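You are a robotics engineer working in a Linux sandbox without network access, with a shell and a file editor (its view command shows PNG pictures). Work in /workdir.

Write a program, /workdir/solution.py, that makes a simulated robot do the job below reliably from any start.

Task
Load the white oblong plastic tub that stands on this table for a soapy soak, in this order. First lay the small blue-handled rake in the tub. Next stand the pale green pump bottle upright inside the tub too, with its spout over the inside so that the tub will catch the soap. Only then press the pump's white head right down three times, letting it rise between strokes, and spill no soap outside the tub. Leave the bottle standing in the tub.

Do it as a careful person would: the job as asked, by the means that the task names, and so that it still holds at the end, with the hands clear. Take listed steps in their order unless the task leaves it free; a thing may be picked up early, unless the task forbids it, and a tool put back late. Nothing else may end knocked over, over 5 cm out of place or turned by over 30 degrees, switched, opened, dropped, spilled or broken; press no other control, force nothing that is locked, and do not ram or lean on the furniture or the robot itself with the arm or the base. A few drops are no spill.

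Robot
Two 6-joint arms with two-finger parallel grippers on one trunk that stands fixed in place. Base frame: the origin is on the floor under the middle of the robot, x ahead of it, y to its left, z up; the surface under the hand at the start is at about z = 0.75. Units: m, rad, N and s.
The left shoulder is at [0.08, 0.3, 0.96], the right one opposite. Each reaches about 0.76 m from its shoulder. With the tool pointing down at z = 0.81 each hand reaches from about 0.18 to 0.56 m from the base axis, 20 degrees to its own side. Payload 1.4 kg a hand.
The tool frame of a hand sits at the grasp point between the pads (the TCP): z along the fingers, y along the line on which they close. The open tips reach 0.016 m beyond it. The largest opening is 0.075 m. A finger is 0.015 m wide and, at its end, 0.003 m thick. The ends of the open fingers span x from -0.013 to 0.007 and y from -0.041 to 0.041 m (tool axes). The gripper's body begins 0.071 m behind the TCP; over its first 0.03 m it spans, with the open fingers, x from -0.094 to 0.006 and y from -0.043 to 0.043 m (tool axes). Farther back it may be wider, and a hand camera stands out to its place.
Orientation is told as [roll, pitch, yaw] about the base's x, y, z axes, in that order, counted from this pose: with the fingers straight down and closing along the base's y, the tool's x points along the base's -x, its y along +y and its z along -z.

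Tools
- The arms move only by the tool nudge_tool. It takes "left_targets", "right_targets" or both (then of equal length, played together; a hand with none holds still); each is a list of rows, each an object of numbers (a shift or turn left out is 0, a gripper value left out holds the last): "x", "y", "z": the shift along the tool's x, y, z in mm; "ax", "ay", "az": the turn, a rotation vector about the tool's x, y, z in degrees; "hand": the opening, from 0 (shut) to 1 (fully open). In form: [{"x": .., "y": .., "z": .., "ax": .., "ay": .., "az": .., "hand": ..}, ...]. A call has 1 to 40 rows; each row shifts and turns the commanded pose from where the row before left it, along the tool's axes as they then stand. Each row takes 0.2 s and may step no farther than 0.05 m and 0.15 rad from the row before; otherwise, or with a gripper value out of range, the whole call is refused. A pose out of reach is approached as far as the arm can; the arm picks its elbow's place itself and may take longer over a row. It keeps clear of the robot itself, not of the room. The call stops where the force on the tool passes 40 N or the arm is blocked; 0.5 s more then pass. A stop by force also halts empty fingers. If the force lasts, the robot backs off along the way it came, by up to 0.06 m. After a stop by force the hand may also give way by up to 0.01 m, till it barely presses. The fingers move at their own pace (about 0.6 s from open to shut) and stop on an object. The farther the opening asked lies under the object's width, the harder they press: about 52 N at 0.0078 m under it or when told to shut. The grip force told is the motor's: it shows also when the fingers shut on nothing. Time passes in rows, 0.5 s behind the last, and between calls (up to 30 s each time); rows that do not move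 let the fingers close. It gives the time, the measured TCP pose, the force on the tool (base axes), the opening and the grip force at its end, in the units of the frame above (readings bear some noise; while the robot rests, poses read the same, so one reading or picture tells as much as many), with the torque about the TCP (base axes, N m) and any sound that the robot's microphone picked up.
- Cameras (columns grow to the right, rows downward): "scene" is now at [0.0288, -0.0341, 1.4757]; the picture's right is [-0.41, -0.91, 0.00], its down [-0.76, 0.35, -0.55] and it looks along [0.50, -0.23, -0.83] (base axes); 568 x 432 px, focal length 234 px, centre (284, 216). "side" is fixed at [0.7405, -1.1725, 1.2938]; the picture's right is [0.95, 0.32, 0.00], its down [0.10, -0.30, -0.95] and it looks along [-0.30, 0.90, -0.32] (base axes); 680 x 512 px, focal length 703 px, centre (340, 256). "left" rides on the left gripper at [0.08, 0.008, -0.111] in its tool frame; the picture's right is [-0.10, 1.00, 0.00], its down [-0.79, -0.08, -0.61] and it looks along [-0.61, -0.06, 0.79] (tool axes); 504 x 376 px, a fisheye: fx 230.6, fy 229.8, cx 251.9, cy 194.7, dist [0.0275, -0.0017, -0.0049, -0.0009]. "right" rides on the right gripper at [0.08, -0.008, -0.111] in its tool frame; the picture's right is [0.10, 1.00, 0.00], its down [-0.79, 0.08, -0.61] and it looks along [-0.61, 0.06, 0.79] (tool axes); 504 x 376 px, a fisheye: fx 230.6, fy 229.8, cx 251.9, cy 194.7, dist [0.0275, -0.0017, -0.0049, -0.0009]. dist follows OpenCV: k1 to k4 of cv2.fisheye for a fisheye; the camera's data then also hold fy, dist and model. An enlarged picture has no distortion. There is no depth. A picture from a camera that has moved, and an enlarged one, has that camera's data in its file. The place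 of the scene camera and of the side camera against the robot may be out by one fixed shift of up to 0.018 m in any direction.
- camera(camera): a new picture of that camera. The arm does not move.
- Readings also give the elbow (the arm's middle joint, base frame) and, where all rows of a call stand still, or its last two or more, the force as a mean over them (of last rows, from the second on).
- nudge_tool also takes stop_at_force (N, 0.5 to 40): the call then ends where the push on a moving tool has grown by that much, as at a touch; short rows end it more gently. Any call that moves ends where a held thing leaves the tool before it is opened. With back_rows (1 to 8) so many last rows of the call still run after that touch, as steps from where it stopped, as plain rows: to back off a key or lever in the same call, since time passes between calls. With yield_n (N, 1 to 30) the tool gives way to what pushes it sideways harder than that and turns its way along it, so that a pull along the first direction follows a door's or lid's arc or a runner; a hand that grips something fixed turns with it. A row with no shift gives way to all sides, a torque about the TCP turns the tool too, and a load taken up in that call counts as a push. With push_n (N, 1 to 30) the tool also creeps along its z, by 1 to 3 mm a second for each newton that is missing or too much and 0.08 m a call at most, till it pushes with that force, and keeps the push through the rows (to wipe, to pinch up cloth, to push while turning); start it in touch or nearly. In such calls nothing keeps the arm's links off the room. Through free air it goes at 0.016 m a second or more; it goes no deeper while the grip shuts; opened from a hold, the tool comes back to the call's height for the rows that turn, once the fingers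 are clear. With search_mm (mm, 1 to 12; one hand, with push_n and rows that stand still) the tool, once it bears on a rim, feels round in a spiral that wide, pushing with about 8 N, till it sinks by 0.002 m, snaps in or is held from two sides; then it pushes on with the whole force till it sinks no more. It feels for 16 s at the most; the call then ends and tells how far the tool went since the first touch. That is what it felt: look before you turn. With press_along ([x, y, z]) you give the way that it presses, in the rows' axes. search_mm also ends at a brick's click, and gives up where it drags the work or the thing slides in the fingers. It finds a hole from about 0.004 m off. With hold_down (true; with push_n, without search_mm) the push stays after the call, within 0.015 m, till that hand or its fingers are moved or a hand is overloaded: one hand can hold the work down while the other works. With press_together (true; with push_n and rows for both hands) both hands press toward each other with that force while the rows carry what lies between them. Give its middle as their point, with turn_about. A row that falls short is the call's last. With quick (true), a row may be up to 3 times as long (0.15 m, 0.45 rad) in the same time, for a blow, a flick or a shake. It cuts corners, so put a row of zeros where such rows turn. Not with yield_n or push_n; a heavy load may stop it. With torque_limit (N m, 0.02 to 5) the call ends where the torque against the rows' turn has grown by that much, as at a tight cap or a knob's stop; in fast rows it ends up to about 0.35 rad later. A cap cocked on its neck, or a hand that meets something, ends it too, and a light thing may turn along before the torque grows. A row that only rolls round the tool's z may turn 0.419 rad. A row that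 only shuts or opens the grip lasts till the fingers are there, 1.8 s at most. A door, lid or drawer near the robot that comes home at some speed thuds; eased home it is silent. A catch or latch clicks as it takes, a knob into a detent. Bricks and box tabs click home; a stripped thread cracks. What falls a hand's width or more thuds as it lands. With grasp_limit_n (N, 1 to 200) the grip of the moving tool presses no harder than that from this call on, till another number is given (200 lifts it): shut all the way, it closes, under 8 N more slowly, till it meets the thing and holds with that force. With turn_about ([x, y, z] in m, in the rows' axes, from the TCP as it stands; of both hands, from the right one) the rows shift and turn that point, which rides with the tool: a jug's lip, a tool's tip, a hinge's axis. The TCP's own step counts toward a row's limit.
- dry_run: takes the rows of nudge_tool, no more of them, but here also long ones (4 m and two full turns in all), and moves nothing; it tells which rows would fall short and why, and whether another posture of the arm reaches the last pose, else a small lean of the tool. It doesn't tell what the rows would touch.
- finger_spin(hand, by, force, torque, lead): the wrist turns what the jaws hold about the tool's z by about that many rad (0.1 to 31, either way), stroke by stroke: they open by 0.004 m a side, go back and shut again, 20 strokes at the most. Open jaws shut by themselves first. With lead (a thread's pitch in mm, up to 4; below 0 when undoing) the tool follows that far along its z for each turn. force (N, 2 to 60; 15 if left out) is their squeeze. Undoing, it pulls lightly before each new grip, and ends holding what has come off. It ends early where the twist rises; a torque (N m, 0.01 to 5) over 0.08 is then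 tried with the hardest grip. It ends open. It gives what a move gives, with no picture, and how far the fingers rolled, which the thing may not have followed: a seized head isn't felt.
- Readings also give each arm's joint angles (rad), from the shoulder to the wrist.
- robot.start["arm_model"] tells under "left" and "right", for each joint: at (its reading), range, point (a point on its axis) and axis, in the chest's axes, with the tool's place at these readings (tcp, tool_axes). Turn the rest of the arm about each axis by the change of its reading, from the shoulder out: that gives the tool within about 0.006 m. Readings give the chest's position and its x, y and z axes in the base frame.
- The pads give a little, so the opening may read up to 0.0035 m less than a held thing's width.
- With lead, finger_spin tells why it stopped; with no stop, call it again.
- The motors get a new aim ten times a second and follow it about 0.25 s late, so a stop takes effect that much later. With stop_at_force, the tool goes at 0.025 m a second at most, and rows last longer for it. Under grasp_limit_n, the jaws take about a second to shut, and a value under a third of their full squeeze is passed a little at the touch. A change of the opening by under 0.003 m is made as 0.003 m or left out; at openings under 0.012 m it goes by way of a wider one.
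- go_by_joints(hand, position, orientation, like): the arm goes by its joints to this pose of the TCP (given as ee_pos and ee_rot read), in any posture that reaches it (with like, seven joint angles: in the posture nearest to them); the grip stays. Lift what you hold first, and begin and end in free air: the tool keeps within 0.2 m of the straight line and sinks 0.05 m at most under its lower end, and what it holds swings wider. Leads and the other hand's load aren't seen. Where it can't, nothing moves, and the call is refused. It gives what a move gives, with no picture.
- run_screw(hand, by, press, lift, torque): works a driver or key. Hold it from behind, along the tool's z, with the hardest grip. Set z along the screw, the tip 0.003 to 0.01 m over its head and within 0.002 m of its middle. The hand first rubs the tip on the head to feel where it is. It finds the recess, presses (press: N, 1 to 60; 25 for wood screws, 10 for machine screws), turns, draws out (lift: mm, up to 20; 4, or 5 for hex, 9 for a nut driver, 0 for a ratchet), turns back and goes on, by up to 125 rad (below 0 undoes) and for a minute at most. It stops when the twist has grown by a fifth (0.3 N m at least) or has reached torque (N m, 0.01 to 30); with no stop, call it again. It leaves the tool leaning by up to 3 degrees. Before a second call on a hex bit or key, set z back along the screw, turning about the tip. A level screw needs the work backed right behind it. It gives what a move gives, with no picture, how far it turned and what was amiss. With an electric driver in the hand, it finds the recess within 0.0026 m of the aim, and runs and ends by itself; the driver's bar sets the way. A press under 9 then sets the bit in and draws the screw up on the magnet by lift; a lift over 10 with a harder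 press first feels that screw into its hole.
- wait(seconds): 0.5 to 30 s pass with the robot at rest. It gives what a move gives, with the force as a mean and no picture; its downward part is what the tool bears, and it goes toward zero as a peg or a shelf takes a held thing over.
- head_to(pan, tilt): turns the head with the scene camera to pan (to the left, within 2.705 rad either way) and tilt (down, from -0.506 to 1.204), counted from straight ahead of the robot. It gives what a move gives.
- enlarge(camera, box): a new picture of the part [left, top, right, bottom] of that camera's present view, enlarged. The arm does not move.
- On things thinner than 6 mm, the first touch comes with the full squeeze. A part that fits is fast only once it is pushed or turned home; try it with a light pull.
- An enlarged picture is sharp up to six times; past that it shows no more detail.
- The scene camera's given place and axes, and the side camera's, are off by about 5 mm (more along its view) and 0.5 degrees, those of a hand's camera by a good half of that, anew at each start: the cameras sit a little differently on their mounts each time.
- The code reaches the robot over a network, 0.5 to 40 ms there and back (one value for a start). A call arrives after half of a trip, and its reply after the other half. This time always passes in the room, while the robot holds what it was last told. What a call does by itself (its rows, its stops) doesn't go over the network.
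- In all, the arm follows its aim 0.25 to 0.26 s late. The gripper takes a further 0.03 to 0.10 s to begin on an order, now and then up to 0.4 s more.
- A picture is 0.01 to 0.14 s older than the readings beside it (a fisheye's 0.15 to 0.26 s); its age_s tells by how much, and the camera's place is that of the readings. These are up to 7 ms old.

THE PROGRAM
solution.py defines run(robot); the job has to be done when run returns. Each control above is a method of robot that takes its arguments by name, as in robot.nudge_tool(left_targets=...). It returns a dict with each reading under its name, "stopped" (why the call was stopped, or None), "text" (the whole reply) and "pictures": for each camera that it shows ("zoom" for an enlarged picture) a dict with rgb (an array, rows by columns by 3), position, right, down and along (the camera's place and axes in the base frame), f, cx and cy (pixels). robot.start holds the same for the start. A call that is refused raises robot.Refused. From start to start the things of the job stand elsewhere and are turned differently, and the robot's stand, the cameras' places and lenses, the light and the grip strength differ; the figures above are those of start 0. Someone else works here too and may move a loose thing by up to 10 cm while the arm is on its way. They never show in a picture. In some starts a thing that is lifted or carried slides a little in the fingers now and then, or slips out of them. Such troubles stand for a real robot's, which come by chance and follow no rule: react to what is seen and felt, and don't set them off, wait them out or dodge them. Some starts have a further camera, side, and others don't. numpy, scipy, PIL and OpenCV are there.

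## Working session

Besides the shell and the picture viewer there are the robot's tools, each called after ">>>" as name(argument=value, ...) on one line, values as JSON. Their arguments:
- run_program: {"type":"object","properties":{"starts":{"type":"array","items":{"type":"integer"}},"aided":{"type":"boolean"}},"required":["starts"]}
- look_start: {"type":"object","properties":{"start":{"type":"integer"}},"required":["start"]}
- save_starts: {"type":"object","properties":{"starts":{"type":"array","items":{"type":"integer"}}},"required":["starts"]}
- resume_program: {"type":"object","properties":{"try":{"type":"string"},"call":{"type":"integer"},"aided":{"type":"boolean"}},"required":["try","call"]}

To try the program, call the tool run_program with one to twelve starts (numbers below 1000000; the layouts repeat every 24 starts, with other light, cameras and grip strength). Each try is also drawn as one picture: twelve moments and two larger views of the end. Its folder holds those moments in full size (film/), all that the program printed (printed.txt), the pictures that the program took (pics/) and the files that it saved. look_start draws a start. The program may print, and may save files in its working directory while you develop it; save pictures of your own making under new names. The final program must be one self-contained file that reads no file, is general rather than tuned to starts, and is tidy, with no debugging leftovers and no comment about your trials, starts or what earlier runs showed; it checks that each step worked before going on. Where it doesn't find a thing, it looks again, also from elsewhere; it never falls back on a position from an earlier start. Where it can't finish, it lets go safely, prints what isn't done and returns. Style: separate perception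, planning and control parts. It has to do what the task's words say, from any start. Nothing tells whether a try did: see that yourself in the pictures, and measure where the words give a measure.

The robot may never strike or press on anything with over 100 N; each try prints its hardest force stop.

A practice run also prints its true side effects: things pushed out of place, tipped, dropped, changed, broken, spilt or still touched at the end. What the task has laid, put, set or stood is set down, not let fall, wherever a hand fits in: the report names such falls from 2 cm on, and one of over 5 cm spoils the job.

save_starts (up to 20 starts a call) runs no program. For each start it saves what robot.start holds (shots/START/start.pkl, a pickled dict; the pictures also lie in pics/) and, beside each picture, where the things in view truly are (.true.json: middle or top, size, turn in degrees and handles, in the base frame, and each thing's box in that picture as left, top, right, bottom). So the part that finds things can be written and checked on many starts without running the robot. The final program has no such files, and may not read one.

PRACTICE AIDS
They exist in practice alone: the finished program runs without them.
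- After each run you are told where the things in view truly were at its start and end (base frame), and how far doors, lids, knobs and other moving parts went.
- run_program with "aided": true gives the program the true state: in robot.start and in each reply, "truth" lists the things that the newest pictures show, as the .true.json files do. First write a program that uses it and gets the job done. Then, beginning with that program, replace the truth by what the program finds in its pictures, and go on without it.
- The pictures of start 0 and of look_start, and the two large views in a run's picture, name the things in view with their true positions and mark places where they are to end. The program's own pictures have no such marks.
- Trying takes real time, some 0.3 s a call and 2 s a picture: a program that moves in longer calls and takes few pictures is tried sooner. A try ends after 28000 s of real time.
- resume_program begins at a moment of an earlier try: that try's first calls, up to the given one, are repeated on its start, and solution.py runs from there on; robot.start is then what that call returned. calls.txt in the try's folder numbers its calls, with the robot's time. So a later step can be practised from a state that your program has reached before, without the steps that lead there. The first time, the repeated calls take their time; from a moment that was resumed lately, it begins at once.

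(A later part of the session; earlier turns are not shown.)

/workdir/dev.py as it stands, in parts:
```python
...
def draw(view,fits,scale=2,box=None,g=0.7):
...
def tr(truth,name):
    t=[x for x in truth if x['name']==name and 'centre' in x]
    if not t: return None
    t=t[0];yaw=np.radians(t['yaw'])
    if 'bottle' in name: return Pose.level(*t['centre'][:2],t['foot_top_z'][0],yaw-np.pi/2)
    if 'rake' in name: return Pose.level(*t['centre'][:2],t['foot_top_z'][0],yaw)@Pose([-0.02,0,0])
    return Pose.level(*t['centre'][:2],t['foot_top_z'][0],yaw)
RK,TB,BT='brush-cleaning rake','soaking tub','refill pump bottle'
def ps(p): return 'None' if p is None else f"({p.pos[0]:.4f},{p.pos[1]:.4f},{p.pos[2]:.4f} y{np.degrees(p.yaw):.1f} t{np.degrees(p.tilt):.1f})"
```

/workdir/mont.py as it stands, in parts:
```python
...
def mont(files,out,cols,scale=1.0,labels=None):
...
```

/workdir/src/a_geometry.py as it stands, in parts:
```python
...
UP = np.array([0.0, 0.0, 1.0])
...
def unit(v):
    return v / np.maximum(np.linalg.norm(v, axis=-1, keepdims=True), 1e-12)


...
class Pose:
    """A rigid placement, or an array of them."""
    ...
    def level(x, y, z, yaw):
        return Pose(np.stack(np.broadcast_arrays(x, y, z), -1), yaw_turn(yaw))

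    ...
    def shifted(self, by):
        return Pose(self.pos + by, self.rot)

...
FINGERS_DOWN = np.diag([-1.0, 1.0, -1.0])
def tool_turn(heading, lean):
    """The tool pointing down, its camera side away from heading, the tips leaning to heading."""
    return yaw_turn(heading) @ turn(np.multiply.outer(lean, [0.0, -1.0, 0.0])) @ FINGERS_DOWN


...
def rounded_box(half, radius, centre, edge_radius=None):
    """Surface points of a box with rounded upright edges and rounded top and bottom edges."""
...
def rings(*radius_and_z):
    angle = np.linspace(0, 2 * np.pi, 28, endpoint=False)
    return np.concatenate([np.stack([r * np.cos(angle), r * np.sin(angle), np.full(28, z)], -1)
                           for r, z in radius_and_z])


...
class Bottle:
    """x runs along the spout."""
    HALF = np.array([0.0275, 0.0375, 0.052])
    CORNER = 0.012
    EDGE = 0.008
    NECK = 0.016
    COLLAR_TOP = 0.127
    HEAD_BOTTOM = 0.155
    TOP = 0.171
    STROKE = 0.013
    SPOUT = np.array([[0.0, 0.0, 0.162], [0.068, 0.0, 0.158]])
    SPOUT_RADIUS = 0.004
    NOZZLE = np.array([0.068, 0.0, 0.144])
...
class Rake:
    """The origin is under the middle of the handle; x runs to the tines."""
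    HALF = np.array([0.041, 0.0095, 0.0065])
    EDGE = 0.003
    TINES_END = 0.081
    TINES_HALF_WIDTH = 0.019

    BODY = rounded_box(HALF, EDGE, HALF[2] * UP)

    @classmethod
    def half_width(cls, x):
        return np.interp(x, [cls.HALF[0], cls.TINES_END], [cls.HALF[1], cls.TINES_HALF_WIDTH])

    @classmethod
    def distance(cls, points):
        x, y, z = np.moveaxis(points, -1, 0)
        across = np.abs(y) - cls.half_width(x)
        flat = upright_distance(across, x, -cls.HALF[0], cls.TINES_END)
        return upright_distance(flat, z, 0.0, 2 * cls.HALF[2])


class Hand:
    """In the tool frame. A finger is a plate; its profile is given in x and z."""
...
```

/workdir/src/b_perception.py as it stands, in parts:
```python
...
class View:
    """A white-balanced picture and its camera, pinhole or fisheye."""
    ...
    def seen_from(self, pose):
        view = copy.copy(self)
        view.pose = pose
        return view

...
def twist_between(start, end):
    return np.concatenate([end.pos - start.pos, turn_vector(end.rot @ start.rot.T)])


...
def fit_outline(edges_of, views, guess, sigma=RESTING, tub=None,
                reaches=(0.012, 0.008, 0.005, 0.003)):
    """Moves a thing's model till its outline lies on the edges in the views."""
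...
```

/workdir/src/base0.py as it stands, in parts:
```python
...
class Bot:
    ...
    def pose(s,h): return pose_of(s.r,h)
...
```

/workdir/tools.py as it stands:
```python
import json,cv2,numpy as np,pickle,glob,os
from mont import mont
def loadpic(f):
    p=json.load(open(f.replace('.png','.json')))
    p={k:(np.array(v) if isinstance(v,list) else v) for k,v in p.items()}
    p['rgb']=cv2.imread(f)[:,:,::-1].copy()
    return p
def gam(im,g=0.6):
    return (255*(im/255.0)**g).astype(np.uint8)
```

View /workdir/v/a.png

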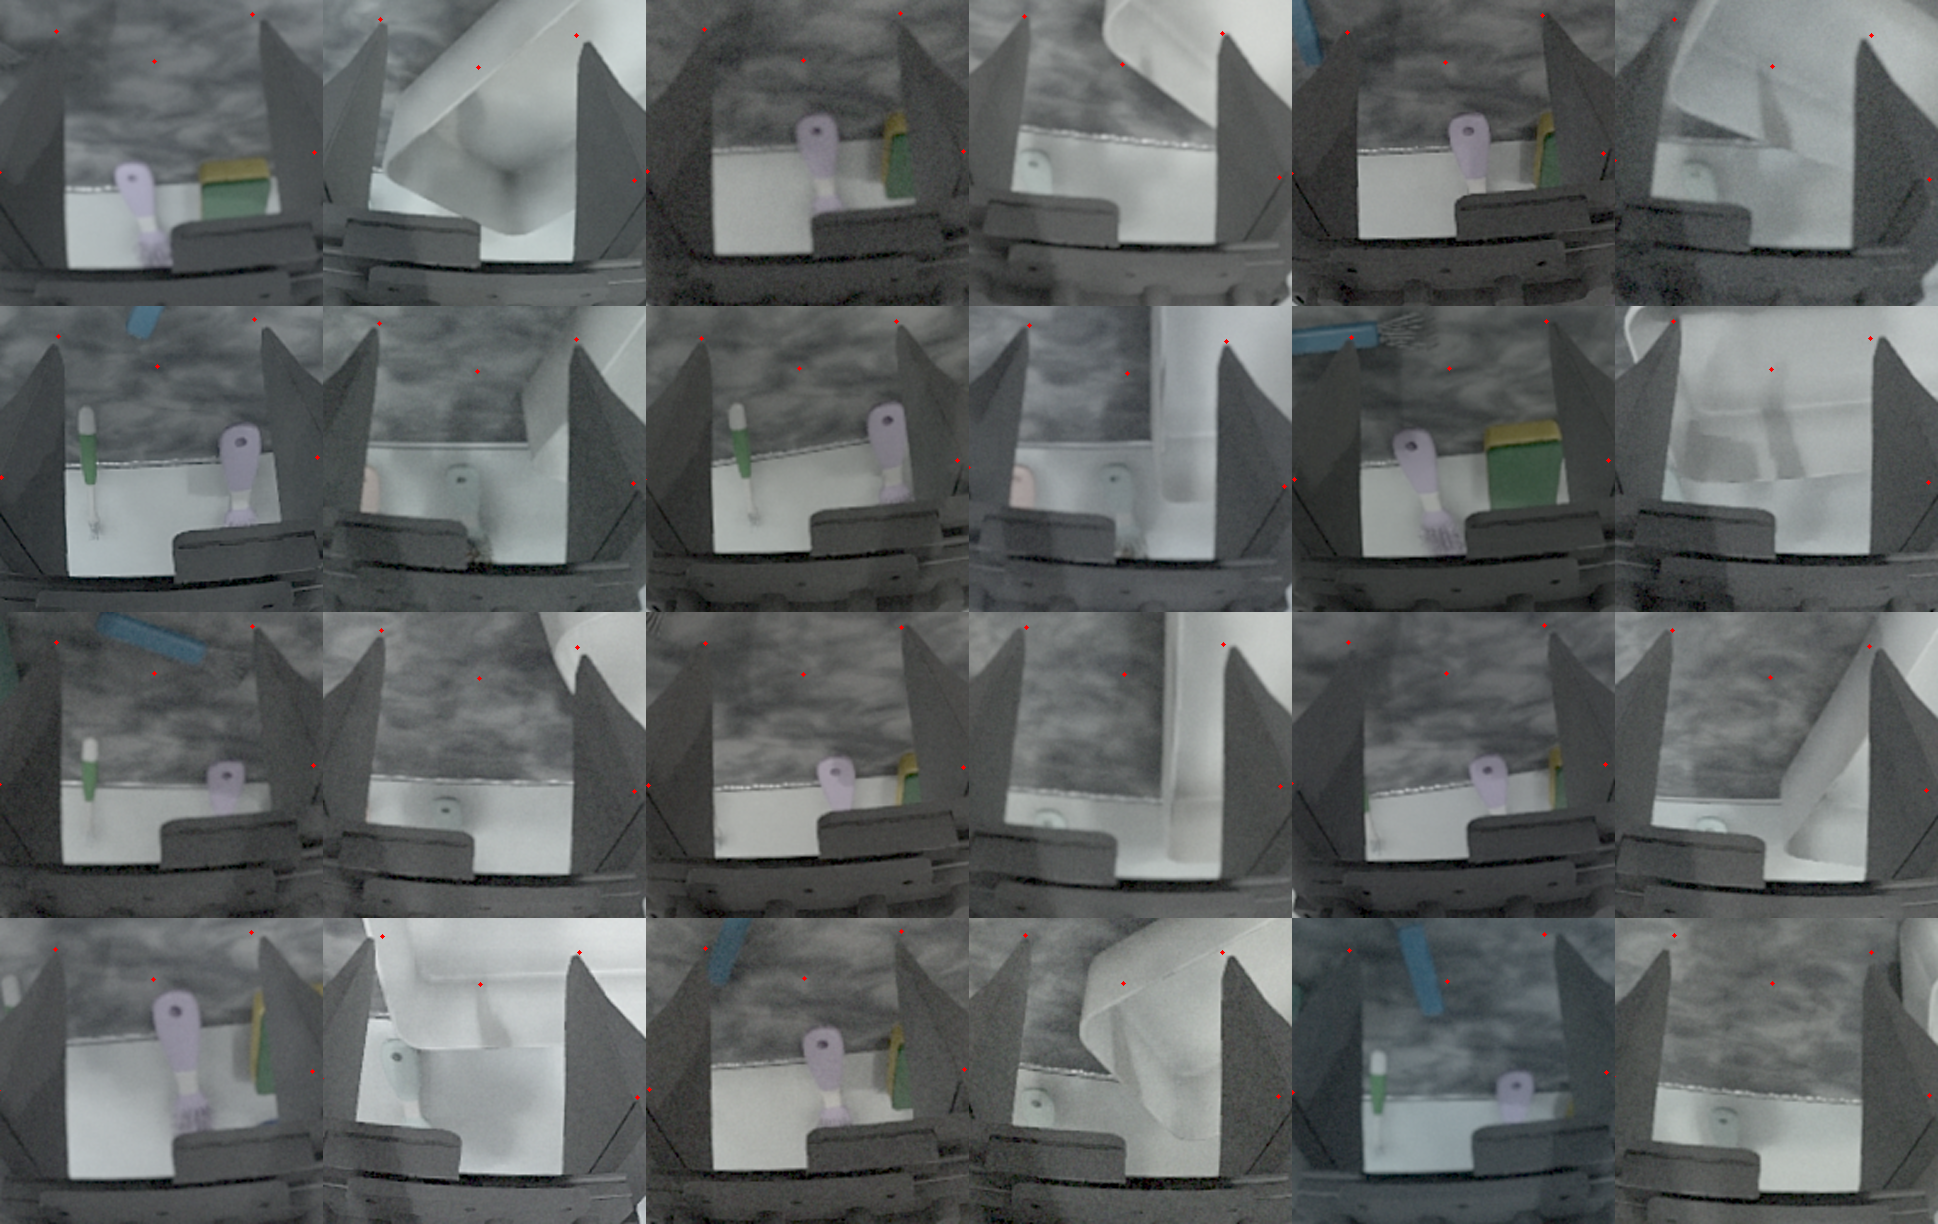

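```bash
cd /workdir; cat > t2.py <<'E'
from dev import *
from scipy.optimize import minimize
S=[]
for st in (1,5,8):
    L=pickle.load(open(f'runs/005_start{st}/log.pkl','rb'));D={l['tag']:l for l in L}
    V={k:View(D[k]['pic']) for k in('bottle','rake','tub')};T=D['full']['truth']
    f=fit_outline(tub_edges,[V['tub']],tr(T,TB),RESTING+[0,0,0.02,0,0,0],reaches=(0.03,0.02,0.012,0.008,0.005,0.003,0.003))
    d=f.pose.pos-tr(T,TB).pos
    S.append(({k:v.seen_from(v.pose.shifted(-d)) for k,v in V.items()},T))
T=S[0][1]
side={k:View(loadpic(f'runs/004_start1/pics/{n}_zoom.png')) for k,n in(('bottle','002'),('rake','005'))}
def cost(kind,edges,name,setter,x):
    setter(x);c=0
    for v,T_ in [(s[0][kind],s[1]) for s in S]+[(side[kind],T)]:
        key=(kind,id(v))
        if key not in P: P[key]=fit_outline(edges,[v],tr(T_,name),RESTING if v is not side[kind] else RESTING+[0,0,0.002,0,0,0],reaches=(0.03,0.02,0.012,0.008,0.005,0.003)).pose
        f=fit_outline(edges,[v],P[key],RESTING+[0,0,0.0005,0,0,0],reaches=(0.005,0.004));e=f.edges
        c+=np.mean(np.minimum(np.abs(e.offsets[e.found]),0.002))*1000
    return c/4
P={}
def sr(x): Rake.HALF=np.array(x[:3])/1000;Rake.BODY=rounded_box(Rake.HALF,x[3]/1000,Rake.HALF[2]*UP)
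def sb(x): Bottle.HALF=np.array([x[0],x[1],x[2]])/1000;Bottle.BODY=rounded_box(Bottle.HALF,x[3]/1000,Bottle.HALF[2]*UP,x[4]/1000);Bottle.COLLAR=rings((0.016,2*Bottle.HALF[2]),(0.016,0.127))
def go(kind,edges,name,setter,x0):
    x0=np.array(x0,float);r=minimize(lambda x:cost(kind,edges,name,setter,x),x0,method='Nelder-Mead',options=dict(maxfev=200,initial_simplex=np.vstack([x0,x0+np.eye(len(x0))*1.5])));print(kind,r.x.round(2),r.fun);setter(r.x)
go('rake',rake_edges,RK,sr,[40,10,6.5,3])
go('bottle',bottle_edges,BT,sb,[27.5,37.5,52,12,9])
ims=[]
for kind,ed in(('bottle',bottle_edges),('rake',rake_edges)):
    for v in [s[0][kind] for s in S]+[side[kind]]:
        f=fit_outline(ed,[v],P[(kind,id(v))],RESTING+[0,0,0.001,0,0,0]);print(ps(f.pose),f.share);ims.append(draw(v,[f],1,'auto'))
for s in S: print(ps(tr(s[1],BT)),ps(tr(s[1],RK)))
mont(ims,'v/a.png',4)
E
time python3 t2.py
```

```text
Traceback (most recent call last):
  File "/workdir/t2.py", line 7, in <module>
    f=fit_outline(tub_edges,[V['tub']],tr(T,TB),RESTING+[0,0,0.02,0,0,0],reaches=(0.03,0.02,0.012,0.008,0.005,0.003,0.003))
  File "/workdir/src/b_perception.py", line 366, in fit_outline
    edges = gather(pose, reach)
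  File "/workdir/src/b_perception.py", line 361, in gather
    parts = [edges_of(view, pose, reach, tub) for view in views]
             ~~~~~~~~^^^^^^^^^^^^^^^^^^^^^^^^
  File "/workdir/src/b_perception.py", line 324, in tub_edges
    points = pose.place(np.column_stack([flat, np.full(len(flat), Tub.HEIGHT)]))
             ^^^^^^^^^^
AttributeError: 'NoneType' object has no attribute 'place'

real	0m1.061s
user	0m0.955s
sys	0m0.203s
```

```bash
cd /workdir; python3 - <<'E'
s=open('dev.py').read()
s=s.replace("    if not t: return None\n","    if not t:\n        t=[x for x in truth if x['name']==name and 'top' in x]\n        return Pose.level(*t[0]['top'][:2],t[0]['top'][2]-0.003,np.radians(t[0]['yaw'])) if t else None\n")
open('dev.py','w').write(s)
E
time python3 t2.py
```

```text
rake [40.05  8.77  6.38  4.34] 0.18558639138996824
bottle [27.94 37.84 49.93 12.2  10.09] 0.3201037814027532
(0.4893,0.0586,0.7499 y83.2 t0.0) 0.9916666666666667
(0.4337,0.0559,0.7498 y-23.0 t0.0) 1.0
(0.5429,0.0506,0.7497 y-150.6 t0.0) 1.0
(0.4889,0.0444,0.7510 y87.9 t0.0) 0.8240740740740741
(0.3434,0.2095,0.7501 y-23.5 t0.0) 1.0
(0.4552,0.2132,0.7500 y87.3 t0.0) 1.0
(0.3980,0.0430,0.7499 y-173.2 t0.0) 0.8977272727272727
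(0.3430,0.2001,0.7494 y-23.7 t0.0) 1.0
(0.4890,0.0570,0.7500 y83.0 t0.0) (0.3477,0.2081,0.7500 y-24.0 t0.0)
(0.4280,0.0540,0.7500 y-22.0 t0.0) (0.4483,0.2110,0.7500 y88.0 t0.0)
(0.5400,0.0500,0.7500 y-150.0 t0.0) (0.3959,0.0424,0.7500 y-173.0 t0.0)
real	0m25.980s
user	0m25.880s
sys	0m0.201s
```

View /workdir/v/a.png

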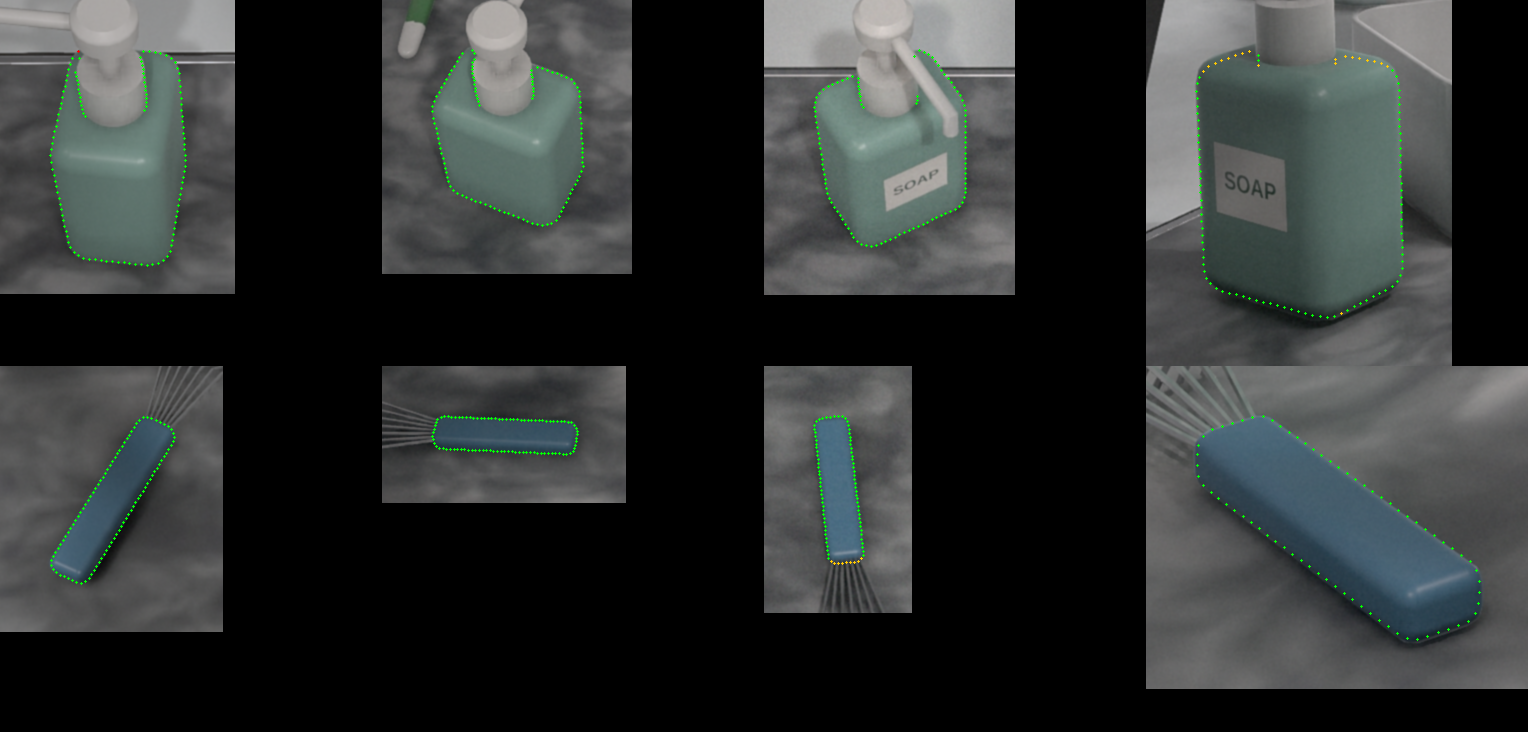

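```bash
cd /workdir; python3 - <<'E'
s=open('src/a_geometry.py').read()
s=s.replace("HALF = np.array([0.0275, 0.0375, 0.052])\n    CORNER = 0.012\n    EDGE = 0.008","HALF = np.array([0.0277, 0.0376, 0.051])\n    CORNER = 0.012\n    EDGE = 0.010")
s=s.replace("HALF = np.array([0.041, 0.0095, 0.0065])\n    EDGE = 0.003\n    TINES_END = 0.081","HALF = np.array([0.040, 0.009, 0.0065])\n    EDGE = 0.004\n    TINES_END = 0.082")
s+='''

class Arm:
    """Kinematics of one arm, in the frame of its readings."""
    UPPER, FORE, LINK, SHOULDER_OUT, CRANK = 0.264, 0.2522, 0.074, 0.02, 0.2403
    LIMITS = np.array([[-1.7, 1.7], [-1.535, 2.059], [0.035, 3.054], [-1.535, 1.535],
                       [-1.535, 1.535], [-2.059, 2.059]])

    def __init__(self, side):
        self.sign = 1 if side == "left" else -1
        self.base = np.array([0.06, 0.3 * self.sign, 0.96])

    def solve(self, tool):
        """For tool poses: the spare reach, the joints' angles, and each joint's place and axis."""
        wrist = (tool @ Pose(Hand.WRIST)).pos
        out = unit((wrist - self.base) * [1, 1, 0])
        aside = np.cross(UP, out)
        fingers = tool.rot[..., 2]
        swing = np.sum(fingers * aside, -1)
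        link = unit(fingers - swing[..., None] * aside)
        hinge = np.cross(link, aside)
        shoulder = self.base + self.SHOULDER_OUT * out
        forearm_end = wrist - self.LINK * link
        ahead, up = np.sum((forearm_end - shoulder) * out, -1), (forearm_end - shoulder)[..., 2]
        span = np.hypot(ahead, up)
        bend = np.arccos(np.clip((span ** 2 - self.UPPER ** 2 - self.FORE ** 2)
                                 / (2 * self.UPPER * self.FORE), -1, 1))
        rise = np.arctan2(up, ahead) + np.arctan2(self.FORE * np.sin(bend),
                                                  self.UPPER + self.FORE * np.cos(bend))
        elbow = shoulder + self.UPPER * (np.cos(rise)[..., None] * out + np.sin(rise)[..., None] * UP)
        link_rise = np.arctan2(np.sum(link * out, -1), -link[..., 2]) - np.pi / 2
        roll = np.arctan2(np.sum(tool.rot[..., 1] * hinge, -1), -np.sum(tool.rot[..., 0] * hinge, -1))
        angles = np.stack([np.arctan2(out[..., 1], out[..., 0]), np.pi / 2 - rise, bend + self.CRANK,
                           rise - bend - link_rise - self.CRANK, np.arcsin(swing), roll], -1)
        places = np.stack([np.broadcast_to(self.base, wrist.shape), shoulder, elbow, forearm_end,
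                           wrist, wrist], -2)
        axes = np.stack([np.broadcast_to(UP, wrist.shape), aside, aside, aside, hinge, fingers], -2)
        return self.UPPER + self.FORE - span, angles, places, axes

    def jacobian(self, tool, point):
        """How a point of the tool shifts, and how the tool turns, with each joint."""
        _, _, places, axes = self.solve(tool)
        return np.vstack([np.cross(axes, point - places).T, axes.T])
'''
open('src/a_geometry.py','w').write(s)
E
cat > t3.py <<'E'
from dev import *
def pose_of(r,s): return Pose(r[s+'_ee_pos'],Rotation.from_euler('xyz',r[s+'_ee_rot']).as_matrix()@FINGERS_DOWN)
cmds=[((0.36,0.25,0.97),0,0),((0.36,0.25,0.88),0,0),((0.36,0.25,0.88),-1.4,0),((0.36,0.25,0.88),1.4,0),((0.36,0.25,0.97),0,0.6),((0.36,0.1,0.97),-0.6,0.0),((0.42,0.05,0.98),-0.6,0.4),((0.45,-0.05,0.98),-0.7,0.6),((0.42,-0.1,0.98),-0.8,0.8),((0.40,0.0,0.98),0.4,0.3),((0.36,0.05,0.98),-1.8,0.3)]
DQ=[];TA=[]
for st in (1,5,8):
    L=pickle.load(open(f'runs/005_start{st}/log.pkl','rb'))
    for h,sg in(('left',1),('right',-1)):
        arm=Arm(h)
        for l,(p,hd,ln) in zip([l for l in L if l['tag']=='pose' and l['cam']==h],cmds):
            p=np.array(p)*[1,sg,1]
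            if h=='right':p[2]=max(p[2],0.9)
            r=l['read'];m=pose_of(r,h);c=Pose(p,tool_turn(hd*sg,ln));J=arm.jacobian(m,m.pos)
            if st==1: print(h,arm.solve(m)[1].round(3),np.delete(r[h+'_joint angles'],2),np.abs(arm.solve(m)[2][2]-r[h+'_elbow']).max().round(4))
            DQ.append(np.linalg.solve(J,twist_between(m,c)));TA.append(J.T@np.r_[r[h+'_wrist_force'],r[h+'_torque']])
DQ=np.array(DQ);TA=np.array(TA)
for j in range(6):
    k=np.polyfit(DQ[:,j],TA[:,j],1);print(j,k.round(2),np.corrcoef(DQ[:,j],TA[:,j])[0,1].round(2),DQ[:,j].std().round(4),TA[:,j].std().round(3))
E
python3 t3.py
```

```text
left [-1.400e-01  2.830e-01  1.536e+00  1.313e+00 -1.000e-03 -1.350e-01] [0.14  0.283 1.536 1.312 1.571 0.134] 0.0005
left [-0.14   0.338  1.806  0.982  0.    -0.135] [0.14  0.339 1.805 0.983 1.571 0.136] 0.0006
left [-2.970e-01  2.700e-01  1.933e+00  9.480e-01  1.000e-03  1.092e+00] [ 0.297  0.271  1.932  0.949  1.571 -1.093] 0.0006
left [-2.300e-02  2.200e-01  1.998e+00  9.330e-01  1.000e-03 -1.414e+00] [0.023 0.22  1.997 0.934 1.573 1.414] 0.0004
left [-0.197 -0.24   2.148  0.653  0.115 -0.174] [ 0.197 -0.241  2.149  0.653  1.686  0.175] 0.0007
left [-0.583  0.517  1.207  1.408  0.004  0.012] [ 0.583  0.517  1.208  1.408  1.574 -0.012] 0.0006
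left [-6.010e-01  4.620e-01  1.279e+00  1.015e+00 -1.000e-03  2.000e-03] [ 0.6    0.461  1.281  1.014  1.569 -0.002] 0.0006
left [-0.736  0.61   1.087  0.846  0.016 -0.028] [0.737 0.609 1.089 0.845 1.585 0.028] 0.0006
left [-0.839  0.499  1.37   0.484  0.024 -0.031] [0.84  0.499 1.368 0.483 1.593 0.031] 0.0002
left [-0.748  0.722  0.809  1.47   0.274 -1.12 ] [0.749 0.719 0.813 1.468 1.845 1.119] 0.0009
left [-0.683  0.422  1.307  1.28  -0.266  1.099] [ 0.682  0.422  1.306  1.279  1.304 -1.1  ] 0.0003
right [ 1.380e-01  2.740e-01  1.551e+00  1.313e+00 -1.000e-03  1.400e-01] [0.138 0.274 1.55  1.312 1.571 0.14 ] 0.0005
right [1.390e-01 3.130e-01 1.764e+00 1.055e+00 1.000e-03 1.410e-01] [0.138 0.312 1.765 1.054 1.571 0.14 ] 0.0002
right [ 2.940e-01  2.470e-01  1.878e+00  1.028e+00 -1.000e-03 -1.095e+00] [ 0.293  0.248  1.876  1.03   1.569 -1.096] 0.0004
right [2.700e-02 1.990e-01 1.935e+00 1.017e+00 1.000e-03 1.414e+00] [0.026 0.199 1.936 1.016 1.569 1.414] 0.0003
right [ 0.202 -0.239  2.138  0.66  -0.121  0.174] [ 0.202 -0.239  2.138  0.661  1.691  0.175] 0.0005
right [ 0.588  0.526  1.193  1.419 -0.005 -0.007] [ 0.588  0.529  1.19   1.421  1.576 -0.007] 0.0003
right [6.060e-01 4.570e-01 1.284e+00 1.012e+00 1.000e-03 6.000e-03] [0.607 0.459 1.281 1.014 1.571 0.007] 0.0003
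right [ 0.733  0.607  1.086  0.856 -0.016  0.026] [0.733 0.606 1.087 0.855 1.587 0.028] 0.0005
right [ 0.84   0.506  1.367  0.484 -0.024  0.031] [0.841 0.506 1.37  0.482 1.595 0.031] 0.0003
right [ 0.744  0.74   0.771  1.494 -0.272  1.114] [0.744 0.738 0.775 1.492 1.843 1.114] 0.0008
right [ 0.682  0.429  1.296  1.292  0.27  -1.099] [ 0.681  0.428  1.297  1.292  1.3   -1.1  ] 0.0004
0 [-12.24  -0.09] -0.23 0.0044 0.238
1 [30.76  0.17] 0.46 0.013 0.865
2 [-9.147e+01  7.000e-02] -0.52 0.0112 1.97
3 [43.57  0.21] 0.24 0.0082 1.502
4 [-5.22 -0.02] -0.21 0.0044 0.108
5 [-3.83 -0.02] -0.14 0.0057 0.159
```

```bash
cd /workdir; ls; ls src runs; cat src/a_geometry.py
```

```text
an1.pkl
an1.py
dev.py
mont.py
pics
runs
shots
solution.py
src
start0
summ.py
t1.py
t2.py
t3.py
tools.py
v
runs:
003_start1
004_start1
005_start1
005_start5
005_start8

src:
a_geometry.py
b_perception.py
base0.py
cam0.py
exp1.py
"""Lay the rake in the tub, stand the pump bottle in it, and pump soap three times.

The head camera maps the marbled table top and finds the things on it. Each hand camera
locates itself in that map by the marbling, which removes the errors of the arm's readings.
"""
import copy
from dataclasses import dataclass

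import cv2
import numpy as np
from scipy.spatial.transform import Rotation

SIDES = ("left", "right")
TABLE_Z = 0.75
UP = np.array([0.0, 0.0, 1.0])


# ======================================================================================
# Geometry
# ======================================================================================

def unit(v):
    return v / np.maximum(np.linalg.norm(v, axis=-1, keepdims=True), 1e-12)


def wrap(angle):
    return (angle + np.pi) % (2 * np.pi) - np.pi


def turn(vector):
    """Rotation matrices of rotation vectors."""
    vector = np.array(vector, float)
    return Rotation.from_rotvec(vector.reshape(-1, 3)).as_matrix().reshape(vector.shape + (3,))


def turn_vector(rot):
    return Rotation.from_matrix(rot).as_rotvec()


def yaw_turn(angle):
    return turn(np.multiply.outer(angle, UP))


class Pose:
    """A rigid placement, or an array of them."""

    def __init__(self, pos=(0.0, 0.0, 0.0), rot=np.eye(3)):
        pos, rot = np.asarray(pos, float), np.asarray(rot, float)
        shape = np.broadcast_shapes(pos.shape[:-1], rot.shape[:-2])
        self.pos = np.broadcast_to(pos, shape + (3,))
        self.rot = np.broadcast_to(rot, shape + (3, 3))

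    @staticmethod
    def level(x, y, z, yaw):
        return Pose(np.stack(np.broadcast_arrays(x, y, z), -1), yaw_turn(yaw))

    def __matmul__(self, other):
        return Pose(self.pos + (self.rot @ other.pos[..., None])[..., 0], self.rot @ other.rot)

    def __getitem__(self, index):
        return Pose(self.pos[index], self.rot[index])

    def __len__(self):
        return len(self.pos)

    def inverse(self):
        back = np.swapaxes(self.rot, -1, -2)
        return Pose(-(back @ self.pos[..., None])[..., 0], back)

    def place(self, points):
        """Local points (n, 3) in the outer frame."""
        return points @ np.swapaxes(self.rot, -1, -2) + self.pos[..., None, :]

    def local(self, points):
        return (points - self.pos[..., None, :]) @ self.rot

    def shifted(self, by):
        return Pose(self.pos + by, self.rot)

    def towards(self, other, share):
        """The poses at these shares of the straight way to another pose."""
        share = np.asarray(share, float)[..., None]
        swing = turn_vector(self.rot.T @ other.rot)
        return Pose(self.pos + share * (other.pos - self.pos), self.rot @ turn(share * swing))

    def distance(self, other):
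        return np.linalg.norm(self.pos - other.pos, axis=-1)

    def angle(self, other):
        trace = np.einsum("...ij,...ij->...", self.rot, other.rot)
        return np.arccos(np.clip((trace - 1) / 2, -1, 1))

    @property
    def yaw(self):
        return np.arctan2(self.rot[..., 1, 0], self.rot[..., 0, 0])

    @property
    def tilt(self):
        return np.arccos(np.clip(self.rot[..., 2, 2], -1, 1))


FINGERS_DOWN = np.diag([-1.0, 1.0, -1.0])


def tool_turn(heading, lean):
    """The tool pointing down, its camera side away from heading, the tips leaning to heading."""
    return yaw_turn(heading) @ turn(np.multiply.outer(lean, [0.0, -1.0, 0.0])) @ FINGERS_DOWN


def grid(*axes):
    """All combinations of the axes' values, as one flat array for each axis."""
    return [a.ravel() for a in np.meshgrid(*axes, indexing="ij")]


def box_distance(points, half, radius=0.0):
    """Signed distance to a centred box with rounded edges, in two or three dimensions."""
    beyond = np.abs(points) - (np.asarray(half) - radius)
    return np.linalg.norm(np.maximum(beyond, 0), axis=-1) + np.minimum(beyond.max(-1), 0) - radius


def rod_distance(points, a, b, radius):
    a, b = np.asarray(a), np.asarray(b)
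    share = np.clip((points - a) @ (b - a) / np.sum((b - a) ** 2), 0, 1)
    return np.linalg.norm(points - a - share[..., None] * (b - a), axis=-1) - radius


def upright_distance(flat_distance, z, low, high):
    """Signed distance to a flat shape that is drawn out from low to high."""
    beyond = np.stack([flat_distance, np.maximum(low - z, z - high)], -1)
    return np.linalg.norm(np.maximum(beyond, 0), axis=-1) + np.minimum(beyond.max(-1), 0)


def rounded_outline(half, radius, spacing):
    """Evenly spaced points of a rounded rectangle, with their outward normals."""
    angle = np.repeat(np.arange(4), 9) * np.pi / 2 + np.tile(np.linspace(0, np.pi / 2, 9), 4)
    corner = np.repeat([[1, 1], [-1, 1], [-1, -1], [1, -1]], 9, 0) * (np.asarray(half) - radius)
    ring = corner + radius * np.stack([np.cos(angle), np.sin(angle)], -1)
    points, along = resample(ring, spacing)
    return points, np.stack([along[:, 1], -along[:, 0]], -1)


def resample(ring, spacing, measured=None):
    """Evenly spaced points of a closed polygon, with its direction at each."""
    measured = ring if measured is None else measured
    steps = np.linalg.norm(np.roll(measured, -1, 0) - measured, axis=1)
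    ends = np.cumsum(steps)
    at = np.arange(spacing / 2, ends[-1], spacing)
    index = np.searchsorted(ends, at)
    edge = (np.roll(ring, -1, 0) - ring)[index]
    share = 1 - (ends[index] - at) / steps[index]
    return ring[index] + share[:, None] * edge, unit(edge)


def rounded_box(half, radius, centre, edge_radius=None):
    """Surface points of a box with rounded upright edges and rounded top and bottom edges."""
    edge_radius = radius if edge_radius is None else edge_radius
    sx, sy, sz, around, over = grid([-1, 1], [-1, 1], [-1, 1], np.linspace(0, np.pi / 2, 6),
                                    np.linspace(0, np.pi / 2, 5))
    out = radius - edge_radius * (1 - np.cos(over))
    return np.stack([sx * (half[0] - radius + out * np.cos(around)),
                     sy * (half[1] - radius + out * np.sin(around)),
                     sz * (half[2] - edge_radius * (1 - np.sin(over)))], -1) + centre


def rings(*radius_and_z):
    angle = np.linspace(0, 2 * np.pi, 28, endpoint=False)
    return np.concatenate([np.stack([r * np.cos(angle), r * np.sin(angle), np.full(28, z)], -1)
                           for r, z in radius_and_z])


# ======================================================================================
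# Shapes, each in a frame of its own that has its origin on the surface it rests on
# ======================================================================================

class Tub:
    """x runs along the tub."""
    HALF = np.array([0.135, 0.075])
    CORNER = 0.018
    WALL = 0.0026
    HEIGHT = 0.075
    FLOOR = 0.003
    FLOOR_HALF = np.array([0.127, 0.067])

    @classmethod
    def inside(cls, points):
        """How far points lie within the rim, seen from above."""
        return -box_distance(points[..., :2], cls.HALF - cls.WALL, cls.CORNER - cls.WALL)

    @classmethod
    def distance(cls, points):
        """Distance to the walls."""
        flat = np.abs(cls.inside(points) + cls.WALL / 2) - cls.WALL
        return upright_distance(flat, points[..., 2], 0.0, cls.HEIGHT)


class Bottle:
    """x runs along the spout."""
    HALF = np.array([0.0277, 0.0376, 0.051])
    CORNER = 0.012
    EDGE = 0.010
    NECK = 0.016
    COLLAR_TOP = 0.127
    HEAD_BOTTOM = 0.155
    TOP = 0.171
    STROKE = 0.013
    SPOUT = np.array([[0.0, 0.0, 0.162], [0.068, 0.0, 0.158]])
    SPOUT_RADIUS = 0.004
    NOZZLE = np.array([0.068, 0.0, 0.144])

    BODY = rounded_box(HALF, CORNER, HALF[2] * UP, EDGE)
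    COLLAR = rings((NECK, 2 * HALF[2]), (NECK, COLLAR_TOP))
    HEAD = rings((NECK - 0.0005, HEAD_BOTTOM), (NECK, TOP - 0.005), (0.0125, TOP))

    @classmethod
    def body_distance(cls, points):
        return box_distance(points - cls.HALF[2] * UP, cls.HALF, cls.EDGE)

    @classmethod
    def spout_distance(cls, points):
        return np.minimum(rod_distance(points, *cls.SPOUT, cls.SPOUT_RADIUS),
                          rod_distance(points, cls.SPOUT[1], cls.NOZZLE, cls.SPOUT_RADIUS))

    @classmethod
    def neck_distance(cls, points):
        out, z = np.linalg.norm(points[..., :2], axis=-1), points[..., 2]
        return np.minimum.reduce([
            upright_distance(out - cls.NECK, z, cls.HALF[2], cls.COLLAR_TOP),
            upright_distance(out - 0.005, z, cls.HALF[2], cls.TOP),
            upright_distance(out - cls.NECK, z, cls.HEAD_BOTTOM, cls.TOP)])

    @classmethod
    def distance(cls, points):
        return np.minimum.reduce([cls.body_distance(points), cls.neck_distance(points),
                                  cls.spout_distance(points)])


class Rake:
    """The origin is under the middle of the handle; x runs to the tines."""
    HALF = np.array([0.040, 0.009, 0.0065])
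    EDGE = 0.004
    TINES_END = 0.082
    TINES_HALF_WIDTH = 0.019

    BODY = rounded_box(HALF, EDGE, HALF[2] * UP)

    @classmethod
    def half_width(cls, x):
        return np.interp(x, [cls.HALF[0], cls.TINES_END], [cls.HALF[1], cls.TINES_HALF_WIDTH])

    @classmethod
    def distance(cls, points):
        x, y, z = np.moveaxis(points, -1, 0)
        across = np.abs(y) - cls.half_width(x)
        flat = upright_distance(across, x, -cls.HALF[0], cls.TINES_END)
        return upright_distance(flat, z, 0.0, 2 * cls.HALF[2])


class Hand:
    """In the tool frame. A finger is a plate; its profile is given in x and z."""
    OPENING = 0.075
    TIP = 0.016
    PALM = -0.052
    BLADE = np.array([[0.007, 0.016], [-0.006, 0.016], [-0.049, -0.025], [-0.049, PALM],
                      [0.007, PALM]])
    TAIL = np.array([[-0.049, -0.025], [-0.093, -0.040], [-0.093, PALM], [-0.049, PALM]])
    CAMERA = np.array([0.087, 0.0, -0.120])
    WRIST = np.array([-0.044, 0.0, -0.1663])

    @classmethod
    def finger(cls, profile, sign, gap):
        """Points on both faces of a finger, at these places of its profile."""
        x, z = profile.T
        thickness = np.interp(z, [-0.043, -0.010, cls.TIP], [0.022, 0.008, 0.003])
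        return np.concatenate([np.stack([x, sign * (gap / 2 + t), z], -1)
                               for t in (0 * thickness, thickness)])

    @classmethod
    def palm(cls, gap, xs=(-0.094, 0.006), shares=(-1, 1)):
        half = max(0.043, gap / 2 + 0.022)
        return np.stack(grid(xs, half * np.array(shares), [cls.PALM, -0.075]), -1)


class Arm:
    """Kinematics of one arm, in the frame of its readings."""
    UPPER, FORE, LINK, SHOULDER_OUT, CRANK = 0.264, 0.2522, 0.074, 0.02, 0.2403
    LIMITS = np.array([[-1.7, 1.7], [-1.535, 2.059], [0.035, 3.054], [-1.535, 1.535],
                       [-1.535, 1.535], [-2.059, 2.059]])

    def __init__(self, side):
        self.sign = 1 if side == "left" else -1
        self.base = np.array([0.06, 0.3 * self.sign, 0.96])

    def solve(self, tool):
        """For tool poses: the spare reach, the joints' angles, and each joint's place and axis."""
        wrist = (tool @ Pose(Hand.WRIST)).pos
        out = unit((wrist - self.base) * [1, 1, 0])
        aside = np.cross(UP, out)
        fingers = tool.rot[..., 2]
        swing = np.sum(fingers * aside, -1)
        link = unit(fingers - swing[..., None] * aside)
        hinge = np.cross(link, aside)
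        shoulder = self.base + self.SHOULDER_OUT * out
        forearm_end = wrist - self.LINK * link
        ahead, up = np.sum((forearm_end - shoulder) * out, -1), (forearm_end - shoulder)[..., 2]
        span = np.hypot(ahead, up)
        bend = np.arccos(np.clip((span ** 2 - self.UPPER ** 2 - self.FORE ** 2)
                                 / (2 * self.UPPER * self.FORE), -1, 1))
        rise = np.arctan2(up, ahead) + np.arctan2(self.FORE * np.sin(bend),
                                                  self.UPPER + self.FORE * np.cos(bend))
        elbow = shoulder + self.UPPER * (np.cos(rise)[..., None] * out + np.sin(rise)[..., None] * UP)
        link_rise = np.arctan2(np.sum(link * out, -1), -link[..., 2]) - np.pi / 2
        roll = np.arctan2(np.sum(tool.rot[..., 1] * hinge, -1), -np.sum(tool.rot[..., 0] * hinge, -1))
        angles = np.stack([np.arctan2(out[..., 1], out[..., 0]), np.pi / 2 - rise, bend + self.CRANK,
                           rise - bend - link_rise - self.CRANK, np.arcsin(swing), roll], -1)
        places = np.stack([np.broadcast_to(self.base, wrist.shape), shoulder, elbow, forearm_end,
                           wrist, wrist], -2)
        axes = np.stack([np.broadcast_to(UP, wrist.shape), aside, aside, aside, hinge, fingers], -2)
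        return self.UPPER + self.FORE - span, angles, places, axes

    def jacobian(self, tool, point):
        """How a point of the tool shifts, and how the tool turns, with each joint."""
        _, _, places, axes = self.solve(tool)
        return np.vstack([np.cross(axes, point - places).T, axes.T])
```

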